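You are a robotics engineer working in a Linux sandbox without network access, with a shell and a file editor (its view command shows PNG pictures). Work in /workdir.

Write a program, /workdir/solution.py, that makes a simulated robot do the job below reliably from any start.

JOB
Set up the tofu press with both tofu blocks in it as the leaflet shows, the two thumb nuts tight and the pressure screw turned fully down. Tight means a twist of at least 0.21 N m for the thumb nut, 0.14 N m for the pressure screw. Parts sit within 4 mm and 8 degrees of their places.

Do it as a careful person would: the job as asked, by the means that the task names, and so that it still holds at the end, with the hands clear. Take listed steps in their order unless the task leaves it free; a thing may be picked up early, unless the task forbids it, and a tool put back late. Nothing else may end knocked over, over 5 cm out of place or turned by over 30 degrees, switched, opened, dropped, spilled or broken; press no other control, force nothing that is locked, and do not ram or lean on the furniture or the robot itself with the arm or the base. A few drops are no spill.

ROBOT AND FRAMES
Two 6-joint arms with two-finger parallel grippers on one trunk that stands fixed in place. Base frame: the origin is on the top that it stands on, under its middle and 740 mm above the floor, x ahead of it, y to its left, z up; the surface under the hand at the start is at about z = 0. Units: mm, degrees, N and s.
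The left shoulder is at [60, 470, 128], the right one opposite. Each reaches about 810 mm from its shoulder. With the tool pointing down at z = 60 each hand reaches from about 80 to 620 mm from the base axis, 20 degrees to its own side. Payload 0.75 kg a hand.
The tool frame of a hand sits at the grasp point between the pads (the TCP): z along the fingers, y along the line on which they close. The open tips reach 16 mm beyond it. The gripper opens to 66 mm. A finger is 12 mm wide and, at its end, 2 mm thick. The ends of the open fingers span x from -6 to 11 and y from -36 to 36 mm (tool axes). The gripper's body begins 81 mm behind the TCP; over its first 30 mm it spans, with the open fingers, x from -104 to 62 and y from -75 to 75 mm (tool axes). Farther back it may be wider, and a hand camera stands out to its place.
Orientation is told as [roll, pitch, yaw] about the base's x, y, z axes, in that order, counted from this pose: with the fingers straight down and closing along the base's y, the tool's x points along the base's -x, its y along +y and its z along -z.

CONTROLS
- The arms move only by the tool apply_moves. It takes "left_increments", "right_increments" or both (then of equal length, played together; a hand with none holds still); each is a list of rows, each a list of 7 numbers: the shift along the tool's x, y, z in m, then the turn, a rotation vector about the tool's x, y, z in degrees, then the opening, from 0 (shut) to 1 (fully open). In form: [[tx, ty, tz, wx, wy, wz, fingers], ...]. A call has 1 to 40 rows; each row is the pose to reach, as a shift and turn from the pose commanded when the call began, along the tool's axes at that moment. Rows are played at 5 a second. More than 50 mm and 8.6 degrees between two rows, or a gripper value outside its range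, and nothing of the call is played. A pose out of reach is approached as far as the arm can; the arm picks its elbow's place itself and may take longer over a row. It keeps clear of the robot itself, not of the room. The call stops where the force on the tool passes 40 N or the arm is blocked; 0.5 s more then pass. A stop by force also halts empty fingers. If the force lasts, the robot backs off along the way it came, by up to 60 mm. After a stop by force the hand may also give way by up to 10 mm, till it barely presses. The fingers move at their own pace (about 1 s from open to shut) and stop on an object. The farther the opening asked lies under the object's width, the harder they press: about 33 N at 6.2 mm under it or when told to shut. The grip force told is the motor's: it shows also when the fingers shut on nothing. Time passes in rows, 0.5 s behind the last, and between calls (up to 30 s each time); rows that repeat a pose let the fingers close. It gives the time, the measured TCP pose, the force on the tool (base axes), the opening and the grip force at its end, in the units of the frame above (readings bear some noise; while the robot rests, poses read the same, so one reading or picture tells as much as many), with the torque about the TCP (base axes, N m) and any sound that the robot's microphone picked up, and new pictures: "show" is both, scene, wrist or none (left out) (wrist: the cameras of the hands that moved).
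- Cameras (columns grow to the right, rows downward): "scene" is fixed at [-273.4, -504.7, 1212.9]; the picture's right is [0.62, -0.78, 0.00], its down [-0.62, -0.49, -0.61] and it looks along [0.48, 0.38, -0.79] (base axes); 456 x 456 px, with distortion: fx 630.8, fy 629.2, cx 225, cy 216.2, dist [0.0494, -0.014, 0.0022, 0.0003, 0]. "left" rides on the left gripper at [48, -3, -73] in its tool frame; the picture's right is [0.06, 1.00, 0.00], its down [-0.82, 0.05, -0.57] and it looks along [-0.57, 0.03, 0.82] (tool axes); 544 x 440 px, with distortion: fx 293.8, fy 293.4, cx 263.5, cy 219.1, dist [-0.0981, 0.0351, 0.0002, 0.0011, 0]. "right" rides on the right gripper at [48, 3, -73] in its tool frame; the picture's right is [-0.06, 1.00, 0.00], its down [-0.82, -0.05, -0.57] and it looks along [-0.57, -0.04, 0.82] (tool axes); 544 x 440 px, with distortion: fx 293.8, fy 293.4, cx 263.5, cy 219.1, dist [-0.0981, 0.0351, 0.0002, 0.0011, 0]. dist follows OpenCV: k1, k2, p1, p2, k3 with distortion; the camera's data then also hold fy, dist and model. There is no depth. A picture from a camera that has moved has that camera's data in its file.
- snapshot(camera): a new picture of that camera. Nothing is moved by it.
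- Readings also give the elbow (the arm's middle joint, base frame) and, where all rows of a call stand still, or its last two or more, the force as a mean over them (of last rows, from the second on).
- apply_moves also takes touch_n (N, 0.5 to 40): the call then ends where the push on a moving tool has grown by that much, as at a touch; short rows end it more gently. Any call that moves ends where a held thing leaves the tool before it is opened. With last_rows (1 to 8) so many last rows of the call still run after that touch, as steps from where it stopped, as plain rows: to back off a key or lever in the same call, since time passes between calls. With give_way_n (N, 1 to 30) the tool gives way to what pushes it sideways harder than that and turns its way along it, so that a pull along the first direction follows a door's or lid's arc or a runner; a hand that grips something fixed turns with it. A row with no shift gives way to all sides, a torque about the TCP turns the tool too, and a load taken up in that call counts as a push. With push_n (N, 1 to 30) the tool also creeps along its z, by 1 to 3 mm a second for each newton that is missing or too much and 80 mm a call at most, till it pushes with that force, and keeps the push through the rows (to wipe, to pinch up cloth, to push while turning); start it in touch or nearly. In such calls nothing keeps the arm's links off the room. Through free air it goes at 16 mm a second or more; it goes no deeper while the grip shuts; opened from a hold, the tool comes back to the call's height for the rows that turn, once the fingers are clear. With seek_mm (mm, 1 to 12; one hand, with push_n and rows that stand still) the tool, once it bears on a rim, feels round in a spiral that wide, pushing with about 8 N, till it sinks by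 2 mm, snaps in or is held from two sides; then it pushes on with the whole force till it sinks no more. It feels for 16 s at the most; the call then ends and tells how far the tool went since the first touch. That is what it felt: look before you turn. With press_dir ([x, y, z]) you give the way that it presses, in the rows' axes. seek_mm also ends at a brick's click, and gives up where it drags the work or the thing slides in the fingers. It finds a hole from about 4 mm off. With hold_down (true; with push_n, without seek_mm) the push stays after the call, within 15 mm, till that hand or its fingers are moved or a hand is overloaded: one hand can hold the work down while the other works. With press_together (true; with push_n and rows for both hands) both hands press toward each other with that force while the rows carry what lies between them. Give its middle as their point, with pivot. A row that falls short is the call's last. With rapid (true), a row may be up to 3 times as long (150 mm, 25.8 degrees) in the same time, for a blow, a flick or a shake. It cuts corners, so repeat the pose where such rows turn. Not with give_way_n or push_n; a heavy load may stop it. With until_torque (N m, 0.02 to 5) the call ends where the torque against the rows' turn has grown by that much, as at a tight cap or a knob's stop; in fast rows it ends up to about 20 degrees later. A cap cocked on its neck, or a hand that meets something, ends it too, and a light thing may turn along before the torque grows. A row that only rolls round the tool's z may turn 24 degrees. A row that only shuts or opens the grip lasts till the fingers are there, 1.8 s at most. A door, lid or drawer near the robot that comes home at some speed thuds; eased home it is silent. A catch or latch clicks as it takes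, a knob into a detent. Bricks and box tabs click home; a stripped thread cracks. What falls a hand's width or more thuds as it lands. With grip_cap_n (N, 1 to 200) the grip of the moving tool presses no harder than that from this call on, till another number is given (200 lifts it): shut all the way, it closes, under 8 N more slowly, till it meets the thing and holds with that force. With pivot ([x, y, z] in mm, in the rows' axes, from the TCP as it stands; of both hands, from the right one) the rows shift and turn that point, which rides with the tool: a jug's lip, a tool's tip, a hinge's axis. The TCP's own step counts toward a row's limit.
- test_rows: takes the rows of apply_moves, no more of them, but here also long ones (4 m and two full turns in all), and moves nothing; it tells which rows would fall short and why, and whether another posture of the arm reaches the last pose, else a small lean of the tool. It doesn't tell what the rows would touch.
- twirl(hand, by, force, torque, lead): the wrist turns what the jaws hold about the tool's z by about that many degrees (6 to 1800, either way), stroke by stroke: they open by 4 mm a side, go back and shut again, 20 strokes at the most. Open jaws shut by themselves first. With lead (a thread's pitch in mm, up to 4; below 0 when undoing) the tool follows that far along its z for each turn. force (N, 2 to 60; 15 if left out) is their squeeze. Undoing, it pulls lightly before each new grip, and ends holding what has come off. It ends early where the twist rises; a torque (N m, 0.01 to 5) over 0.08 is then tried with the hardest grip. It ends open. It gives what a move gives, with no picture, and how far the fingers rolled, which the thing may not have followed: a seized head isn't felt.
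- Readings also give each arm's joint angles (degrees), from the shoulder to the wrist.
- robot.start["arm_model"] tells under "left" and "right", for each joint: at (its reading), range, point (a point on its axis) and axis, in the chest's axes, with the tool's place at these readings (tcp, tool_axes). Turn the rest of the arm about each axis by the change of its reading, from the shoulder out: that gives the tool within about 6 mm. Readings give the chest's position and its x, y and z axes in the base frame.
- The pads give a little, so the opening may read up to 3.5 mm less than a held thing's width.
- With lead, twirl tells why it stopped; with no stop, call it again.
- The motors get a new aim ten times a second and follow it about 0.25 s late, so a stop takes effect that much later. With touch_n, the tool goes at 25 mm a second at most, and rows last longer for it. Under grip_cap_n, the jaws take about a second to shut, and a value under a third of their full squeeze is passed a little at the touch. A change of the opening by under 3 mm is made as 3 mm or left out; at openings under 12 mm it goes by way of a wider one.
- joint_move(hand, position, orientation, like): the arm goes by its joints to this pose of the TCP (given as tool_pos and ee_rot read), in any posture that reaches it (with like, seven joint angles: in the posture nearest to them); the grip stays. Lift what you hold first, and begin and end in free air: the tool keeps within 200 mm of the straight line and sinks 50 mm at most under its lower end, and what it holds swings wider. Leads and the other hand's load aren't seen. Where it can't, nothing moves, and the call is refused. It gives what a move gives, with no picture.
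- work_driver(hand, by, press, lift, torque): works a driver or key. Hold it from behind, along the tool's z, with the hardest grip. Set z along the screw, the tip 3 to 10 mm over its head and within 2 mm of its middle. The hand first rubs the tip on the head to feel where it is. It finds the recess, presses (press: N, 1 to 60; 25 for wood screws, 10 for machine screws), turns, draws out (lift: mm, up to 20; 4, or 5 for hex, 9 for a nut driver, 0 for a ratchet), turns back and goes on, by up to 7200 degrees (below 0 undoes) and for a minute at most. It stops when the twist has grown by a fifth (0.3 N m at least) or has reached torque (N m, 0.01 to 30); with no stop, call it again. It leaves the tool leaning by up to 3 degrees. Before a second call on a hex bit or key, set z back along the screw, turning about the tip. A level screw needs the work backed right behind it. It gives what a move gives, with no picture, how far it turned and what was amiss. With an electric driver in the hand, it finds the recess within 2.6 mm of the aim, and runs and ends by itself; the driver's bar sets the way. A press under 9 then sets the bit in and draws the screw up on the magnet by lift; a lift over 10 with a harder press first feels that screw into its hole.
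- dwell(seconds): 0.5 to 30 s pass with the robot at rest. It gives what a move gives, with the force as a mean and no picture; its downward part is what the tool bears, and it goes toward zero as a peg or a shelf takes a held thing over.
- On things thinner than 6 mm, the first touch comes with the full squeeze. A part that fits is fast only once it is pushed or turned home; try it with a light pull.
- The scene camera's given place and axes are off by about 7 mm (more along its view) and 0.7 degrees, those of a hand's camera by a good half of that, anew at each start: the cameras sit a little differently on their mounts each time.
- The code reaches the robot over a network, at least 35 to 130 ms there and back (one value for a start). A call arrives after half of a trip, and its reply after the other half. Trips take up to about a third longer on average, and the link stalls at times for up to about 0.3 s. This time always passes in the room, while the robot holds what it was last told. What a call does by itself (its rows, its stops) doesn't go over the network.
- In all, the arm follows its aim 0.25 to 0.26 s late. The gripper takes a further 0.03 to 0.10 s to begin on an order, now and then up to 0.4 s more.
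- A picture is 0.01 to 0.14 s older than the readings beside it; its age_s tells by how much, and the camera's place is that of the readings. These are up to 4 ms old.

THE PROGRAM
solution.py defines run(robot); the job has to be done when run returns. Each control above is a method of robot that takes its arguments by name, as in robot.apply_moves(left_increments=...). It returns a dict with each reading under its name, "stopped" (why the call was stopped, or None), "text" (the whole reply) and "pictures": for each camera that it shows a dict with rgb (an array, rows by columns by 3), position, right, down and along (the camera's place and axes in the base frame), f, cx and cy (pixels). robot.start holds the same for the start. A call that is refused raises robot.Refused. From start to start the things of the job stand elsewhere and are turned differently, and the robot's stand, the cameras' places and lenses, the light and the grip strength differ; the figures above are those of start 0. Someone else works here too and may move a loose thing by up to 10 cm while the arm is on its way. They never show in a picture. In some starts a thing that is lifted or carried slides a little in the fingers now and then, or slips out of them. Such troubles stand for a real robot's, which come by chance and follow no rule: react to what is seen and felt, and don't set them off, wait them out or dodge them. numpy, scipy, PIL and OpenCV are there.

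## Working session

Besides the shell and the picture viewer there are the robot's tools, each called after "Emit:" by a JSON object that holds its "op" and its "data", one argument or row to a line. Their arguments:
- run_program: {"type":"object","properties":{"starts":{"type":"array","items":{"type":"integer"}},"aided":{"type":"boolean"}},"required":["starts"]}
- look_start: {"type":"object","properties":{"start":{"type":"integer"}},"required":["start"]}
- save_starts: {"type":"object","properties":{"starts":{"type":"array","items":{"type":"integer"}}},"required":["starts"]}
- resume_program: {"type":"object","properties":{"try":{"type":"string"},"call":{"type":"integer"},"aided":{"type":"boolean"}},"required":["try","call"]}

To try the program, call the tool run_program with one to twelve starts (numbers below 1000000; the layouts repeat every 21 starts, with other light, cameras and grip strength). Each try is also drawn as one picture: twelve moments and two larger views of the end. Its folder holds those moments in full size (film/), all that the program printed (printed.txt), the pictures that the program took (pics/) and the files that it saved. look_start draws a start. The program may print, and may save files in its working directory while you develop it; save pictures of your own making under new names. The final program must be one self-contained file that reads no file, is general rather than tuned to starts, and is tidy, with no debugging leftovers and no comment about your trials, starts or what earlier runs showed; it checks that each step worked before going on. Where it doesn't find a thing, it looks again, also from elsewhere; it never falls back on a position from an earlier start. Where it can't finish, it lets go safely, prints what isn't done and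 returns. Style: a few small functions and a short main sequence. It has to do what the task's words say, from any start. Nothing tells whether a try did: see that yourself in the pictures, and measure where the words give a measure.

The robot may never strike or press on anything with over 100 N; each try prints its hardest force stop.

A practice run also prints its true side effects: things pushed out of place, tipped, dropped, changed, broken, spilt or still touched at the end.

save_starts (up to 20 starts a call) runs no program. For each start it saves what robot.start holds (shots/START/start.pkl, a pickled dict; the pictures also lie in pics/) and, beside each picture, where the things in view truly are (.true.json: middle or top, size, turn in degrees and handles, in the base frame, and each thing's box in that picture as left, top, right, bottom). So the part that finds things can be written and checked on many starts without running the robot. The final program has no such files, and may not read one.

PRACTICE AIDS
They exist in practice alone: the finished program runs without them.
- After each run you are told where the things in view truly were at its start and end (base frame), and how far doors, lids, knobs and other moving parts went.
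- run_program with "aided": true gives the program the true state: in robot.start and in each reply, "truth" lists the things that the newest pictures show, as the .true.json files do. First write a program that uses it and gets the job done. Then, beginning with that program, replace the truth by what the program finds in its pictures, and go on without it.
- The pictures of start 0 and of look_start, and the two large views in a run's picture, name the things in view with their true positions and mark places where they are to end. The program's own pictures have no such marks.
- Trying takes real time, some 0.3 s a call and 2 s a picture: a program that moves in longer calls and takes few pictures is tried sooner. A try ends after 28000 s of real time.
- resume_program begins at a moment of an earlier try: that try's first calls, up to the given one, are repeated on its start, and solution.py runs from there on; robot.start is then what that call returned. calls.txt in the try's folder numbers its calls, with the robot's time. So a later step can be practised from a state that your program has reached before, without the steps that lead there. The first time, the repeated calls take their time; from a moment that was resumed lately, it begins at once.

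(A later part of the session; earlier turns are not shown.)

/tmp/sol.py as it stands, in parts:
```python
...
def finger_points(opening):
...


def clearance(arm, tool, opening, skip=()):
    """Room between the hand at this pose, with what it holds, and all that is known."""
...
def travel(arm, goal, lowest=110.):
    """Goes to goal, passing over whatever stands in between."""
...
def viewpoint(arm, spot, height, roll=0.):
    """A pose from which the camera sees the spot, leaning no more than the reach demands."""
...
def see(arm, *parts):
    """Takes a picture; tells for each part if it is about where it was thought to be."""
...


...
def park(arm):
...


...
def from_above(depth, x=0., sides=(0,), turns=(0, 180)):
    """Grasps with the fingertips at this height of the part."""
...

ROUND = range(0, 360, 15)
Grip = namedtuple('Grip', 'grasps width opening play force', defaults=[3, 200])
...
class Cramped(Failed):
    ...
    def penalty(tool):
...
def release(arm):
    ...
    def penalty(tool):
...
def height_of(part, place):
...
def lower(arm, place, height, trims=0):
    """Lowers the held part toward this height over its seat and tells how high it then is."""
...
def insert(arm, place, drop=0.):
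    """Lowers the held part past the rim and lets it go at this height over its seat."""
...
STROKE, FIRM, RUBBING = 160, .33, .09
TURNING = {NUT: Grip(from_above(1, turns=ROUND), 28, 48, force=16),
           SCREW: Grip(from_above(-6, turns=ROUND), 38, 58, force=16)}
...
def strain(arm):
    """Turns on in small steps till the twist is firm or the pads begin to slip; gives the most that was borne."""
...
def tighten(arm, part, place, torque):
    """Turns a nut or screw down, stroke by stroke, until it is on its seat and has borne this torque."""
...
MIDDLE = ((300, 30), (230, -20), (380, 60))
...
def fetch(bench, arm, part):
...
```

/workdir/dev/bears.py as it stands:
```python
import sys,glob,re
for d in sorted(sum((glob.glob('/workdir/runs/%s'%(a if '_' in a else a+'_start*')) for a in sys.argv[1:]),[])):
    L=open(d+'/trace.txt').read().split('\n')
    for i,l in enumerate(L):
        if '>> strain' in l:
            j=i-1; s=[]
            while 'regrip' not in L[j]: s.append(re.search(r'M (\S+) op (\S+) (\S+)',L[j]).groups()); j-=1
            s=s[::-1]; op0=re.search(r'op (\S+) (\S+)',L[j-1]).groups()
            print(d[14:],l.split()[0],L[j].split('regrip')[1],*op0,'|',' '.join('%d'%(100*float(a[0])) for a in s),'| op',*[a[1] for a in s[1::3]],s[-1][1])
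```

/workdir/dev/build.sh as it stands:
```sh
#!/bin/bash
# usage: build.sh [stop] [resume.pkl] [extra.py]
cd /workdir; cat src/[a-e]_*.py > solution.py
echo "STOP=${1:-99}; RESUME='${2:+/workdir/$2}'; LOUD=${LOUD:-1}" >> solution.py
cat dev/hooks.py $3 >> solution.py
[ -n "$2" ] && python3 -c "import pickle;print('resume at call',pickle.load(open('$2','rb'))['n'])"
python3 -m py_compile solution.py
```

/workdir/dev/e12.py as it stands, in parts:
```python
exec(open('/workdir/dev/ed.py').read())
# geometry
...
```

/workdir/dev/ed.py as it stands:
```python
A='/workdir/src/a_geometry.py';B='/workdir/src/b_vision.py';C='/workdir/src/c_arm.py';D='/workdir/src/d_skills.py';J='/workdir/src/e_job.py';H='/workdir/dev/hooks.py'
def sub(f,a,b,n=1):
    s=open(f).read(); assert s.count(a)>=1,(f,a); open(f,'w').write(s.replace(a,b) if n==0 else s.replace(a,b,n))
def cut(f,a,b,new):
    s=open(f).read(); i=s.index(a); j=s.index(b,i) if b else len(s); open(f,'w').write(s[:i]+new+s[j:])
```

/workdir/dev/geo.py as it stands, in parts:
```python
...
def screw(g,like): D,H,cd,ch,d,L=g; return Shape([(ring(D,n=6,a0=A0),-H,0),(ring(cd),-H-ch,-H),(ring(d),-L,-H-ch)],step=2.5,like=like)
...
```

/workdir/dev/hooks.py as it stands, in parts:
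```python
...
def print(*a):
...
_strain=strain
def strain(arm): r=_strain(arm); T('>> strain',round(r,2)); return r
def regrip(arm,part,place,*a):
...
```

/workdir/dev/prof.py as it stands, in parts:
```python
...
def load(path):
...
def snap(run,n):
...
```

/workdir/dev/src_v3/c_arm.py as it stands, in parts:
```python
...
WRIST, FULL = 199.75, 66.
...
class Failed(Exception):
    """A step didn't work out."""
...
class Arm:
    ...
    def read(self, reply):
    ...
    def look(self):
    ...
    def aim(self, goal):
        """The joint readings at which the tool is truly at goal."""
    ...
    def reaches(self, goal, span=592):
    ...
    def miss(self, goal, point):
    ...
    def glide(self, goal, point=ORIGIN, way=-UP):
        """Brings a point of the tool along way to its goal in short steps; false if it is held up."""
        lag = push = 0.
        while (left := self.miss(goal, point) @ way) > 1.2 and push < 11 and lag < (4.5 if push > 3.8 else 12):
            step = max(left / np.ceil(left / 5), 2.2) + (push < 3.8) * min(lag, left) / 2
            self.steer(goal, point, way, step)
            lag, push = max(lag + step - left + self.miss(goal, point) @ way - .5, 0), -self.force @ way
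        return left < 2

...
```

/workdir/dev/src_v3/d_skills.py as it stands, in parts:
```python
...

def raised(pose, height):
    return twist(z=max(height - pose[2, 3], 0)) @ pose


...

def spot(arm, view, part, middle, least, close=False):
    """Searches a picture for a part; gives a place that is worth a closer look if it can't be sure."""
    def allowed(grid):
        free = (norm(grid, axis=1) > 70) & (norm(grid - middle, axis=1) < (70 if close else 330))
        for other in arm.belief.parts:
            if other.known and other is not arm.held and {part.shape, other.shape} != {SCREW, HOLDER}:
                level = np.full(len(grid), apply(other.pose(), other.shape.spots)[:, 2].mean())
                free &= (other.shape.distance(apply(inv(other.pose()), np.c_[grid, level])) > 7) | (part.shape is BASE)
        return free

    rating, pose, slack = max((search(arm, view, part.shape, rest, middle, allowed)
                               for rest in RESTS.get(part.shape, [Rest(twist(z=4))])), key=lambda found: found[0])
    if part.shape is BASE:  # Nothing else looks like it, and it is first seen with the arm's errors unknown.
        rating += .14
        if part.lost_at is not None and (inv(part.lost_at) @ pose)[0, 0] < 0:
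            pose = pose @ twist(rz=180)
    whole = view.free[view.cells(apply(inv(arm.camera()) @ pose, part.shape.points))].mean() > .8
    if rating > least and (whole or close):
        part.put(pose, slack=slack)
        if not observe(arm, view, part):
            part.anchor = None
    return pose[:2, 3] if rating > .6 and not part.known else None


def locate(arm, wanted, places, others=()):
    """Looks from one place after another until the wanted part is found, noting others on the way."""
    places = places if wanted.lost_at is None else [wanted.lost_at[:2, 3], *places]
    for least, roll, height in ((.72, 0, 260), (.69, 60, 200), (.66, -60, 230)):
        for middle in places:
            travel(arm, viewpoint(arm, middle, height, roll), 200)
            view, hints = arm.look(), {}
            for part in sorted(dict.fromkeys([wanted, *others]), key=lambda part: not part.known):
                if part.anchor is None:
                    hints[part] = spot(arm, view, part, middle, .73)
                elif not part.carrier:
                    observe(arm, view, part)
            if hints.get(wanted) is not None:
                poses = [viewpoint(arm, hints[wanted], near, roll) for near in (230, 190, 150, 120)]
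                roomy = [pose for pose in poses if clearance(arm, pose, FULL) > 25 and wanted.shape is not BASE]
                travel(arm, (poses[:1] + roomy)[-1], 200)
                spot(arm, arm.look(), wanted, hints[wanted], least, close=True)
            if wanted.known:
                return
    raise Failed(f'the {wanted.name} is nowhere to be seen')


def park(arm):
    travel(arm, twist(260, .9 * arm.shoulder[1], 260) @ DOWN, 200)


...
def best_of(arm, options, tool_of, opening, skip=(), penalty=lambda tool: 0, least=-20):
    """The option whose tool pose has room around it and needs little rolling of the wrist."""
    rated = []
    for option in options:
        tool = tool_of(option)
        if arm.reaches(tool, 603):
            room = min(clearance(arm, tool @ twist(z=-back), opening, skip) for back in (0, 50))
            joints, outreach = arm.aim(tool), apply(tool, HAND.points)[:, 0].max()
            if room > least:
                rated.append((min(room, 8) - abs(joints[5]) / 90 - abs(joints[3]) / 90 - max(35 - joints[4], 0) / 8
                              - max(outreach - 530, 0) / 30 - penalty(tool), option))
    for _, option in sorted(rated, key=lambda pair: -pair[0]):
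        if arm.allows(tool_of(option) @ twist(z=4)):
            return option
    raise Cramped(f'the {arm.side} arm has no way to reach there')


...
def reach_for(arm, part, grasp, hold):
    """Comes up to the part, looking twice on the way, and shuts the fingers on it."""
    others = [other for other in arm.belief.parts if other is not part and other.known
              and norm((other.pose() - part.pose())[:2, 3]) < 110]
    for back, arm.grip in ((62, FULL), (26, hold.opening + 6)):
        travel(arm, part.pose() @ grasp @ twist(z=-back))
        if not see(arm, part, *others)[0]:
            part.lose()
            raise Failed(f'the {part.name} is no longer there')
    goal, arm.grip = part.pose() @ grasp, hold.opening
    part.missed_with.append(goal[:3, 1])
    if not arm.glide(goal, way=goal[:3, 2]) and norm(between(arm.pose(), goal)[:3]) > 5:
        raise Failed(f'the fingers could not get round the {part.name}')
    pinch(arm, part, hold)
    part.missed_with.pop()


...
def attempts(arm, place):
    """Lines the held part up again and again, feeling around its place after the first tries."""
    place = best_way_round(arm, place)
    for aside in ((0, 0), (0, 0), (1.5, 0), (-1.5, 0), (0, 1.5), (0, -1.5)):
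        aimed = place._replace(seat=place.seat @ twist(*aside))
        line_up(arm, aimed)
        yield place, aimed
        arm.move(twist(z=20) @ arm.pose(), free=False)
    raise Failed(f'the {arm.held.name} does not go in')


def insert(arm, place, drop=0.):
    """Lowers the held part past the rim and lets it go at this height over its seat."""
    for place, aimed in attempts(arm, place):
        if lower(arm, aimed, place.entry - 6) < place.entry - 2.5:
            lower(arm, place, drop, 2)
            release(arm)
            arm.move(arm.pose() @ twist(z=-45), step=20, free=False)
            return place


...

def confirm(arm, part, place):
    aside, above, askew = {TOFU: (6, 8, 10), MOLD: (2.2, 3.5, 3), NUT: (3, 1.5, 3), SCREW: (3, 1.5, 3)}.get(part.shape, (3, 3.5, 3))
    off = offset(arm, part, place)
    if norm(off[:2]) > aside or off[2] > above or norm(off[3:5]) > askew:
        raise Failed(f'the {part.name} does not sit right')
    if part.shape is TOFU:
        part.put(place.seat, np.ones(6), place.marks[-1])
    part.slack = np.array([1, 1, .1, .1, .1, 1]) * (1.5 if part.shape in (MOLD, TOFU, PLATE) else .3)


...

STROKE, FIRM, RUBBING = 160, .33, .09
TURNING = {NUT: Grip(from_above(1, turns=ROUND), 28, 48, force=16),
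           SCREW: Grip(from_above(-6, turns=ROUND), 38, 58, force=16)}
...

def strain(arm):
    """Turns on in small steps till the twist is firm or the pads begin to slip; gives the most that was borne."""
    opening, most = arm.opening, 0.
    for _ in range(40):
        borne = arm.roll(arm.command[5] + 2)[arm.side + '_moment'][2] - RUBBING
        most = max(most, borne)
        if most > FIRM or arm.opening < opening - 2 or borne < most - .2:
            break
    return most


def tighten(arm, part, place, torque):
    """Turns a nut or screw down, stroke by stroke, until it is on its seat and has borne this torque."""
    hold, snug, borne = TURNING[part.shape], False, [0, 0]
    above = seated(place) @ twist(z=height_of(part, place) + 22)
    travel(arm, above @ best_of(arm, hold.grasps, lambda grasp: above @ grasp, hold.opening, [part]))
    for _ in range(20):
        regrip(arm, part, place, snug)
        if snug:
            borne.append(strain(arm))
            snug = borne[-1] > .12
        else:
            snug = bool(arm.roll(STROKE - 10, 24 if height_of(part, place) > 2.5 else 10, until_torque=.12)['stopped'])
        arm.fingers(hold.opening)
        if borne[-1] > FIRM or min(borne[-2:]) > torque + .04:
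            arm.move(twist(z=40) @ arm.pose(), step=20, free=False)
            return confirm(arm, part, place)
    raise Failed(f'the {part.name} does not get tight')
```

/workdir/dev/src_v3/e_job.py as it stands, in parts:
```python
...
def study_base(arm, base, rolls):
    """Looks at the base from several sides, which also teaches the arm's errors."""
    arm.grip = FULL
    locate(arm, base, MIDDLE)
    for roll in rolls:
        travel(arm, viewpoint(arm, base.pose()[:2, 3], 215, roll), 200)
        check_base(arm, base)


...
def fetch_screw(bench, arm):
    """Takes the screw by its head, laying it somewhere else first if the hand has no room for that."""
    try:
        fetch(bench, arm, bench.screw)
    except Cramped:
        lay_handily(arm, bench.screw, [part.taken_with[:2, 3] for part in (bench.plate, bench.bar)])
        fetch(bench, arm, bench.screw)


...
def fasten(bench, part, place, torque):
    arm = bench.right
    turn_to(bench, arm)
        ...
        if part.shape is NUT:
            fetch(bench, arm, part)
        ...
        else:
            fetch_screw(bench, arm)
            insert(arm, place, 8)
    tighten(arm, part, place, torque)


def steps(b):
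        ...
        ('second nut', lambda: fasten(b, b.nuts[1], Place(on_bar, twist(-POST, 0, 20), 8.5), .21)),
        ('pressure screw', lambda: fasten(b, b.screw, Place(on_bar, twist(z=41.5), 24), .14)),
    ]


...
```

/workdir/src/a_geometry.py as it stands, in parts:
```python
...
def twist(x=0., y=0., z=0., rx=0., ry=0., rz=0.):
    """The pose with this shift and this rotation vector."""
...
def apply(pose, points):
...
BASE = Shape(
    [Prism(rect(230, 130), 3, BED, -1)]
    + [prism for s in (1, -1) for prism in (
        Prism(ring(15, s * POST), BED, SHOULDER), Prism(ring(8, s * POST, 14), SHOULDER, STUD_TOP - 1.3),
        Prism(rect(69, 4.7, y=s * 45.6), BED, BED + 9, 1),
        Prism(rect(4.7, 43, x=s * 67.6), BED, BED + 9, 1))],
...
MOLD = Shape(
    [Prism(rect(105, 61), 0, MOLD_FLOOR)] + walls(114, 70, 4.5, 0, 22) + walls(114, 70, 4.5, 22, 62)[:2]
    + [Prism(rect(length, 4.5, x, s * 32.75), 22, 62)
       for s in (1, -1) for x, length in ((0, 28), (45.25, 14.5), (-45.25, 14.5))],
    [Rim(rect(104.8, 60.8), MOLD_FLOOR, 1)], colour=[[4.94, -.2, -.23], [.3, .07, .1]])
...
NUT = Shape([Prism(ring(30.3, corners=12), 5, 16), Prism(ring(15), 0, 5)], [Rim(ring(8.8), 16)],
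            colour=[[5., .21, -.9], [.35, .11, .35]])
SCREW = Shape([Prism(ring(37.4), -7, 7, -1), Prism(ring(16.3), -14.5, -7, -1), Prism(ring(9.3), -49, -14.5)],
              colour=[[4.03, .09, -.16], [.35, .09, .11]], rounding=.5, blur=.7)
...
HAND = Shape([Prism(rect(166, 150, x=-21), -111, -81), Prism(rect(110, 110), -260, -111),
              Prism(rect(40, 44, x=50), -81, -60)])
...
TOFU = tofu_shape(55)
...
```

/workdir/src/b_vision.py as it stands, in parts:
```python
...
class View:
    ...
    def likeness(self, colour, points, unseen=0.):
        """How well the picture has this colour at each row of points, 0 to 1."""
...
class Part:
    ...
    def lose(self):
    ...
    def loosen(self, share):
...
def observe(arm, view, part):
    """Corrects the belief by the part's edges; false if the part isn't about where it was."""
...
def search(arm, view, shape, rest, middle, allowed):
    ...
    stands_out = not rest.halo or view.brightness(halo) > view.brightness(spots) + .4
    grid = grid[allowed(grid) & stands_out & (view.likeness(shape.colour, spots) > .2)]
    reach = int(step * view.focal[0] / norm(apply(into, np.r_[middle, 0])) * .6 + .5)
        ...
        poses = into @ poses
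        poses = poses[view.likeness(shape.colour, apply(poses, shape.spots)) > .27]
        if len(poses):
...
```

```bash
cd /workdir && python3 - <<'E'
exec(open('dev/ed.py').read())
sub(C,"""            lag, push = max(lag + step - left + self.miss(goal, point) @ way - .5, 0), -self.force @ way""",
"""            lag, push = max(.75 * lag + step - left + self.miss(goal, point) @ way - .5, 0), -self.force @ way""")
sub(D,"def raised(",'''def overreach(tool):
    """How far the hand gets into the back of the bench, where the leaflet leans."""
    x, y, z = apply(tool, np.r_[finger_points(FULL), HAND.points]).T
    return max(np.minimum(x - z / 2 - 490, y + 250).max(), 0)


def raised(''')
sub(D,"""        free = (norm(grid, axis=1) > 70) & (norm(grid - middle, axis=1) < (70 if close else 330))
""","""        trunk, shoulder, aside = (norm(grid - at, axis=1) for at in (0, arm.shoulder[:2], middle))
        free = (trunk > 70) & (shoulder > 115) & (shoulder < 720) & (aside < (70 if close else 330))
""")
sub(D,"""    if part.shape is BASE:  # Nothing else looks like it, and it is first seen with the arm's errors unknown.
        rating += .14
        if part.lost_at is not None and (inv(part.lost_at) @ pose)[0, 0] < 0:
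            pose = pose @ twist(rz=180)
""","""    rating += BENEFIT.get(part.shape, 0)
    if part.shape is BASE and part.lost_at is not None and (inv(part.lost_at) @ pose)[0, 0] < 0:
        pose = pose @ twist(rz=180)
""")
sub(D,"def spot(","""# Nothing else looks like the base, while many a dark patch looks like the screw.
BENEFIT = {BASE: .14, SCREW: -.04}


def spot(""")
cut(D,"def locate(","def park(",'''def look_closely(arm, part, hint, roll, least):
    poses = [viewpoint(arm, hint, height, roll) for height in (260, 230, 190, 150, 120)]
    safe = [pose for pose in poses if arm.reaches(pose) and not overreach(pose)]
    roomy = [pose for pose in safe if clearance(arm, pose, FULL) > 25 and part.shape is not BASE]
    if safe:
        travel(arm, (safe[:2] + roomy)[-1], 200)
        spot(arm, arm.look(), part, hint, least, close=True)


def locate(arm, wanted, places, others=()):
    """Looks from one place after another until the wanted part is found, noting others on the way."""
    places = places if wanted.lost_at is None else [wanted.lost_at[:2, 3], *places]
    arm.grip = FULL
    for least, roll, height in ((.72, 0, 260), (.69, 60, 200), (.66, -60, 230)):
        for middle in places:
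            travel(arm, viewpoint(arm, middle, height, roll), 200)
            view, hints = arm.look(), {}
            for part in sorted(dict.fromkeys([wanted, *others]), key=lambda part: not part.known):
                if part.anchor is None:
                    hints[part] = spot(arm, view, part, middle, 1 if part is wanted and part.shape is SCREW else .73)
                elif not part.carrier:
                    observe(arm, view, part)
            if hints.get(wanted) is not None:
                look_closely(arm, wanted, hints[wanted], roll, least)
            if wanted.known:
                return
    raise Failed(f'the {wanted.name} is nowhere to be seen')


''')
sub(D,"""            joints, outreach = arm.aim(tool), apply(tool, HAND.points)[:, 0].max()
""","""            joints = arm.aim(tool)
""")
sub(D,"- max(outreach - 530, 0) / 30 - penalty(tool)","- overreach(tool) / 15 - penalty(tool)")
sub(D,"""        travel(arm, part.pose() @ grasp @ twist(z=-back))
        if not see(arm, part, *others)[0]:
""","""        expected = part.pose()
        travel(arm, expected @ grasp @ twist(z=-back))
        if not see(arm, part, *others)[0] or norm((part.pose() - expected)[:3, 3]) > 12:
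""")
sub(D,"""        yield place, aimed
""","""        yield place, aimed
        arm.held.loosen(1)
""")
sub(D,"""        if lower(arm, aimed, place.entry - 6) < place.entry - 2.5:
            lower(arm, place, drop, 2)
            release(arm)""","""        if lower(arm, aimed, place.entry - 6) > place.entry - 2.5:
            continue
        lower(arm, place, drop, 2)
        see(arm, arm.held)
        if height_of(arm.held, place) < (place.entry + drop) / 2:
            release(arm)""")
sub(D,"""    aside, above, askew = {TOFU: (6, 8, 10), MOLD: (2.2, 3.5, 3), NUT: (3, 1.5, 3), SCREW: (3, 1.5, 3)}.get(part.shape, (3, 3.5, 3))
""","""    aside, above, askew = TOLERANCES.get(part.shape, (3, 3.5, 3))
""")
sub(D,"def confirm(","""TOLERANCES = {TOFU: (9, 12, 20), MOLD: (2.2, 3.5, 3), NUT: (3, 1.5, 3), SCREW: (3, 1.5, 3)}


def confirm(""")
sub(D,"STROKE, FIRM, RUBBING = 160, .33, .09","STROKE, RUBBING = 160, .09\nFIRM = {NUT: .33, SCREW: .46}")
sub(D,"NUT: Grip(from_above(1, turns=ROUND)","NUT: Grip(from_above(2.5, turns=ROUND)")
cut(D,"def strain(","def tighten(",'''def strain(arm, firm):
    """Turns on in small steps till the twist is firm or the pads slide off; gives the most that was borne."""
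    most = 0.
    for _ in range(25):
        most = max(most, arm.roll(arm.command[5] + 2)[arm.side + '_moment'][2] - RUBBING)
        if most > firm or arm.opening < arm.hold.width - 2.5:
            break
    return most


''')
sub(D,"hold, snug, borne = TURNING[part.shape], False, [0, 0]","hold, firm, snug, borne = TURNING[part.shape], FIRM[part.shape], False, [0]")
sub(D,"borne.append(strain(arm))","borne.append(strain(arm, firm))")
sub(D,"if borne[-1] > FIRM or min(borne[-2:]) > torque + .04:","if borne[-1] > firm or min(borne[-3:]) > torque + .04:")
sub(J,"""    arm.grip = FULL
    locate(arm, base, MIDDLE)
    for roll""","""    locate(arm, base, MIDDLE)
    for roll""")
sub(J,"""    try:
        fetch(bench, arm, bench.screw)
    except""","""    if bench.screw.known and arm.held is None:
        bench.screw.lose()
    try:
        fetch(bench, arm, bench.screw)
    except""")
sub(J,"insert(arm, place, 8)\n    tighten","insert(arm, place, 7)\n    tighten")
sub(J,"twist(z=41.5), 24)","twist(z=42.5), 23)")
sub(H,"def strain(arm): r=_strain(arm);","def strain(arm,f): r=_strain(arm,f);")
E
grep -n "def glide" -A8 src/c_arm.py; python3 dev/bears.py 045_start42 045_start26 | cut -c1-200 | tail -42
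```

```text
194:    def glide(self, goal, point=ORIGIN, way=-UP):
195-        """Brings a point of the tool along way to its goal in short steps; false if it is held up."""
196-        lag = push = 0.
197-        while (left := self.miss(goal, point) @ way) > 1.2 and push < 11 and lag < (4.5 if push > 3.8 else 12):
198-            step = max(left / np.ceil(left / 5), 2.2) + (push < 3.8) * min(lag, left) / 2
199-            self.steer(goal, point, way, step)
200-            lag, push = max(.75 * lag + step - left + self.miss(goal, point) @ way - .5, 0), -self.force @ way
201-        return left < 2
202-
045_start26 588  [-0.4 -0.1  0.1] 28.8 32.1 | 23 20 20 14 10 5 -6 | op 28.6 27.9 27.3
045_start26 604  [-0.4  0.  -0.2] 28.8 31.8 | 23 19 16 14 -6 | op 28.6 27.9 27.9
045_start26 622  [-0.3 -0.   0. ] 28.8 32.2 | 23 27 17 15 12 -7 | op 28.6 28.2 27.5
045_start26 641  [-0.4  0.  -0.1] 28.6 32.3 | 24 20 14 15 8 6 -18 | op 28.6 27.9 27.5
045_start26 659  [-0.3  0.  -0.1] 28.6 32.2 | 26 18 14 14 8 10 -8 | op 28.6 27.9 27.3
045_start26 675  [-0.4  0.  -0.2] 28.8 32.0 | 22 22 16 14 -8 | op 28.8 27.9 27.9
045_start26 691  [-0.4  0.   0.1] 28.8 32.3 | 28 22 20 15 -8 | op 28.8 28.2 28.2
045_start26 710  [-0.4  0.1 -0.1] 28.8 32.0 | 24 22 21 16 14 7 -16 | op 28.8 28.2 27.5
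045_start26 750  [-0.5  0.1 -0.4] 28.8 31.7 | 34 28 23 21 19 14 14 7 | op 28.8 28.6 27.7 27.7
045_start26 769  [-0.4  0.  -0.1] 29.0 31.8 | 27 24 20 21 13 10 8 5 | op 28.8 28.6 27.7 27.7
045_start26 787  [-0.4  0.1 -0.3] 28.8 32.1 | 35 30 25 20 22 13 | op 28.8 28.4 28.4
045_start26 804  [-0.4  0.1 -0.2] 29.0 31.5 | 38 20 26 27 22 21 15 | op 28.8 28.6 28.4
045_start26 958  [-0.6 -0.4  0.6] 28.4 32.1 | 12 7 -6 1 12 35 39 34 38 42 47 | op 27.9 27.1 26.8 26.8 26.8
045_start26 1102  [-0.1 -0.2  1.2] 38.3 31.8 | 36 37 97 | op 38.3 38.3
045_start42 548  [-0.1  0.6  0.4] 28.2 32.3 | 9 3 0 -8 18 37 38 43 | op 27.9 27.0 27.0 27.0
045_start42 694  [-0.4 -0.3  0.4] 28.5 33.1 | 17 9 6 -8 | op 28.2 27.6
045_start42 726  [-0.3 -0.4  0.6] 28.8 32.6 | 31 23 25 17 14 7 | op 28.8 28.5 28.2
045_start42 744  [-0.4 -0.3  0.4] 28.8 33.0 | 22 19 16 17 11 9 -10 | op 28.8 28.2 27.6
045_start42 761  [-0.3 -0.4  0.4] 28.8 33.4 | 28 21 17 18 13 9 2 | op 28.8 28.2 27.6
045_start42 778  [-0.1 -0.4  0.6] 28.8 32.8 | 28 23 22 11 15 3 | op 28.8 28.2 27.9
045_start42 796  [-0.2 -0.4  0.3] 28.8 33.0 | 25 21 14 12 9 4 | op 28.8 28.2 27.9
045_start42 844  [-0.3 -0.4  0.2] 29.1 33.3 | 28 26 24 20 17 9 8 | op 28.8 28.5 27.9
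045_start42 863  [-0.1 -0.5  0.4] 29.1 32.9 | 30 23 24 20 11 13 9 | op 28.8 28.5 27.9
045_start42 880  [-0.2 -0.3  0.2] 29.1 33.2 | 31 27 18 18 17 6 | op 28.8 28.5 28.2
045_start42 898  [-0.2 -0.4  0.1] 28.8 33.2 | 28 24 20 14 14 5 | op 28.8 28.5 28.2
045_start42 914  [-0.2 -0.3  0.2] 29.1 33.5 | 32 27 20 17 19 10 | op 28.8 28.5 28.2
045_start42 931  [-0.2 -0.3  0.2] 29.1 33.1 | 35 28 24 21 17 15 8 | op 28.8 28.5 27.9
045_start42 951  [-0.1 -0.4  0.2] 29.1 32.9 | 32 23 18 23 16 15 12 3 | op 28.8 28.5 27.6 27.6
045_start42 969  [-0.1 -0.4  0.1] 28.8 33.0 | 27 27 18 21 18 10 0 | op 28.8 28.5 27.9
045_start42 988  [-0.1 -0.4  0.2] 28.8 32.8 | 27 25 22 18 11 10 7 1 | op 28.8 28.5 27.6 27.6
045_start42 1006  [-0.2 -0.3 -0. ] 28.8 32.9 | 30 28 23 18 15 14 9 | op 28.8 28.5 27.9
045_start42 1023  [-0.1 -0.4  0.2] 28.8 33.0 | 32 28 22 23 18 11 | op 28.8 28.5 28.2
045_start42 1041  [-0.1 -0.4  0.1] 28.8 33.0 | 28 27 24 22 16 10 6 | op 28.8 28.5 27.9
045_start42 1060  [-0.2 -0.4  0.1] 29.1 33.1 | 28 24 26 24 19 17 14 6 | op 29.1 28.8 27.9 27.9
045_start42 1081  [-0.2 -0.3 -0. ] 28.8 32.9 | 30 28 23 18 17 13 10 10 -2 | op 28.8 28.5 27.9 27.6
045_start42 1099  [-0.2 -0.4  0.1] 28.8 33.4 | 27 32 23 20 15 13 7 | op 28.8 28.5 28.2
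045_start42 1116  [-0.1 -0.4  0.1] 28.8 33.2 | 35 26 20 22 17 10 | op 28.8 28.5 28.5
045_start42 1134  [-0.2 -0.4 -0. ] 28.8 33.2 | 30 26 27 23 19 18 9 | op 28.8 28.5 28.2
045_start42 1153  [-0.2 -0.4  0. ] 28.8 33.3 | 30 33 26 25 23 17 10 | op 28.8 28.5 28.2
045_start42 1171  [-0.1 -0.4 -0. ] 28.8 32.8 | 35 31 25 24 18 14 | op 28.8 28.5 28.5
045_start42 1209  [-0.2 -0.4  0.4] 28.8 33.3 | 36 32 25 25 21 15 | op 29.1 28.8 28.8
045_start42 1227  [-0.3 -0.4 -0.1] 28.8 33.3 | 32 36 28 27 23 21 13 | op 29.1 28.8 28.5
```

```bash
cd /workdir && python3 - <<'E'
exec(open('dev/ed.py').read())
sub(C,"max(.75 * lag","max(.85 * lag")
sub(B,"(view.likeness(shape.colour, spots) > .2)","(view.likeness(shape.colour, spots) > .17)")
sub(B,"apply(poses, shape.spots)) > .27]","apply(poses, shape.spots)) > .25]")
E
cat > dev/o7.py <<'E'
exec(open('/workdir/dev/prof.py').read().split("if __name__")[0])
np.set_printoptions(precision=0,suppress=True,linewidth=200)
b=load('/workdir/runs/045_start14/ck5.pkl'); a=b.right
for h in ((563,-227),(656,-122),(578,-116),(487,-166),(117,-168),(697,-97),(518,-273)):
    out=[]
    for H in (260,230,190,150,120):
        p=viewpoint(a,np.array(h,float),H,0); out.append('%d:%s/%.0f'%(H,a.reaches(p),overreach(p)))
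    print(h,*out)
snap('045_start14',227); v=a.look()
for p in b.stock[a]:
    p.anchor=None
for p in b.stock[a]:
    t=time.process_time(); spot(a,v,p,(350,-270),.73); print(p.name,p.known,p.known and p.pose()[:3,3],round(time.process_time()-t,1))
E
python3 dev/o7.py; LOUD=0 dev/build.sh
```

```text
(563, -227) 260:True/0 230:True/0 190:True/0 150:True/16 120:True/32
(656, -122) 260:True/0 230:True/0 190:True/26 150:True/61 120:True/66
(578, -116) 260:True/0 230:True/0 190:True/0 150:True/10 120:True/35
(487, -166) 260:True/0 230:True/0 190:True/0 150:True/0 120:True/7
(117, -168) 260:True/0 230:True/0 190:True/0 150:True/0 120:True/0
(697, -97) 260:True/0 230:True/22 190:True/60 150:True/75 120:True/89
(518, -273) 260:True/0 230:True/0 190:True/0 150:True/0 120:True/5
pressing plate False False 2.1
cross bar True [ 322. -291.    4.] 1.1
washer True [ 423. -272.    3.] 2.3
washer True [ 417. -210.    4.] 1.8
thumb nut True [ 372. -292.    4.] 1.5
thumb nut True [ 471. -268.    3.] 1.5
pressure screw True [ 279. -211.   21.] 3.8
screw holder True [ 427. -345.    4.] 4.8
```

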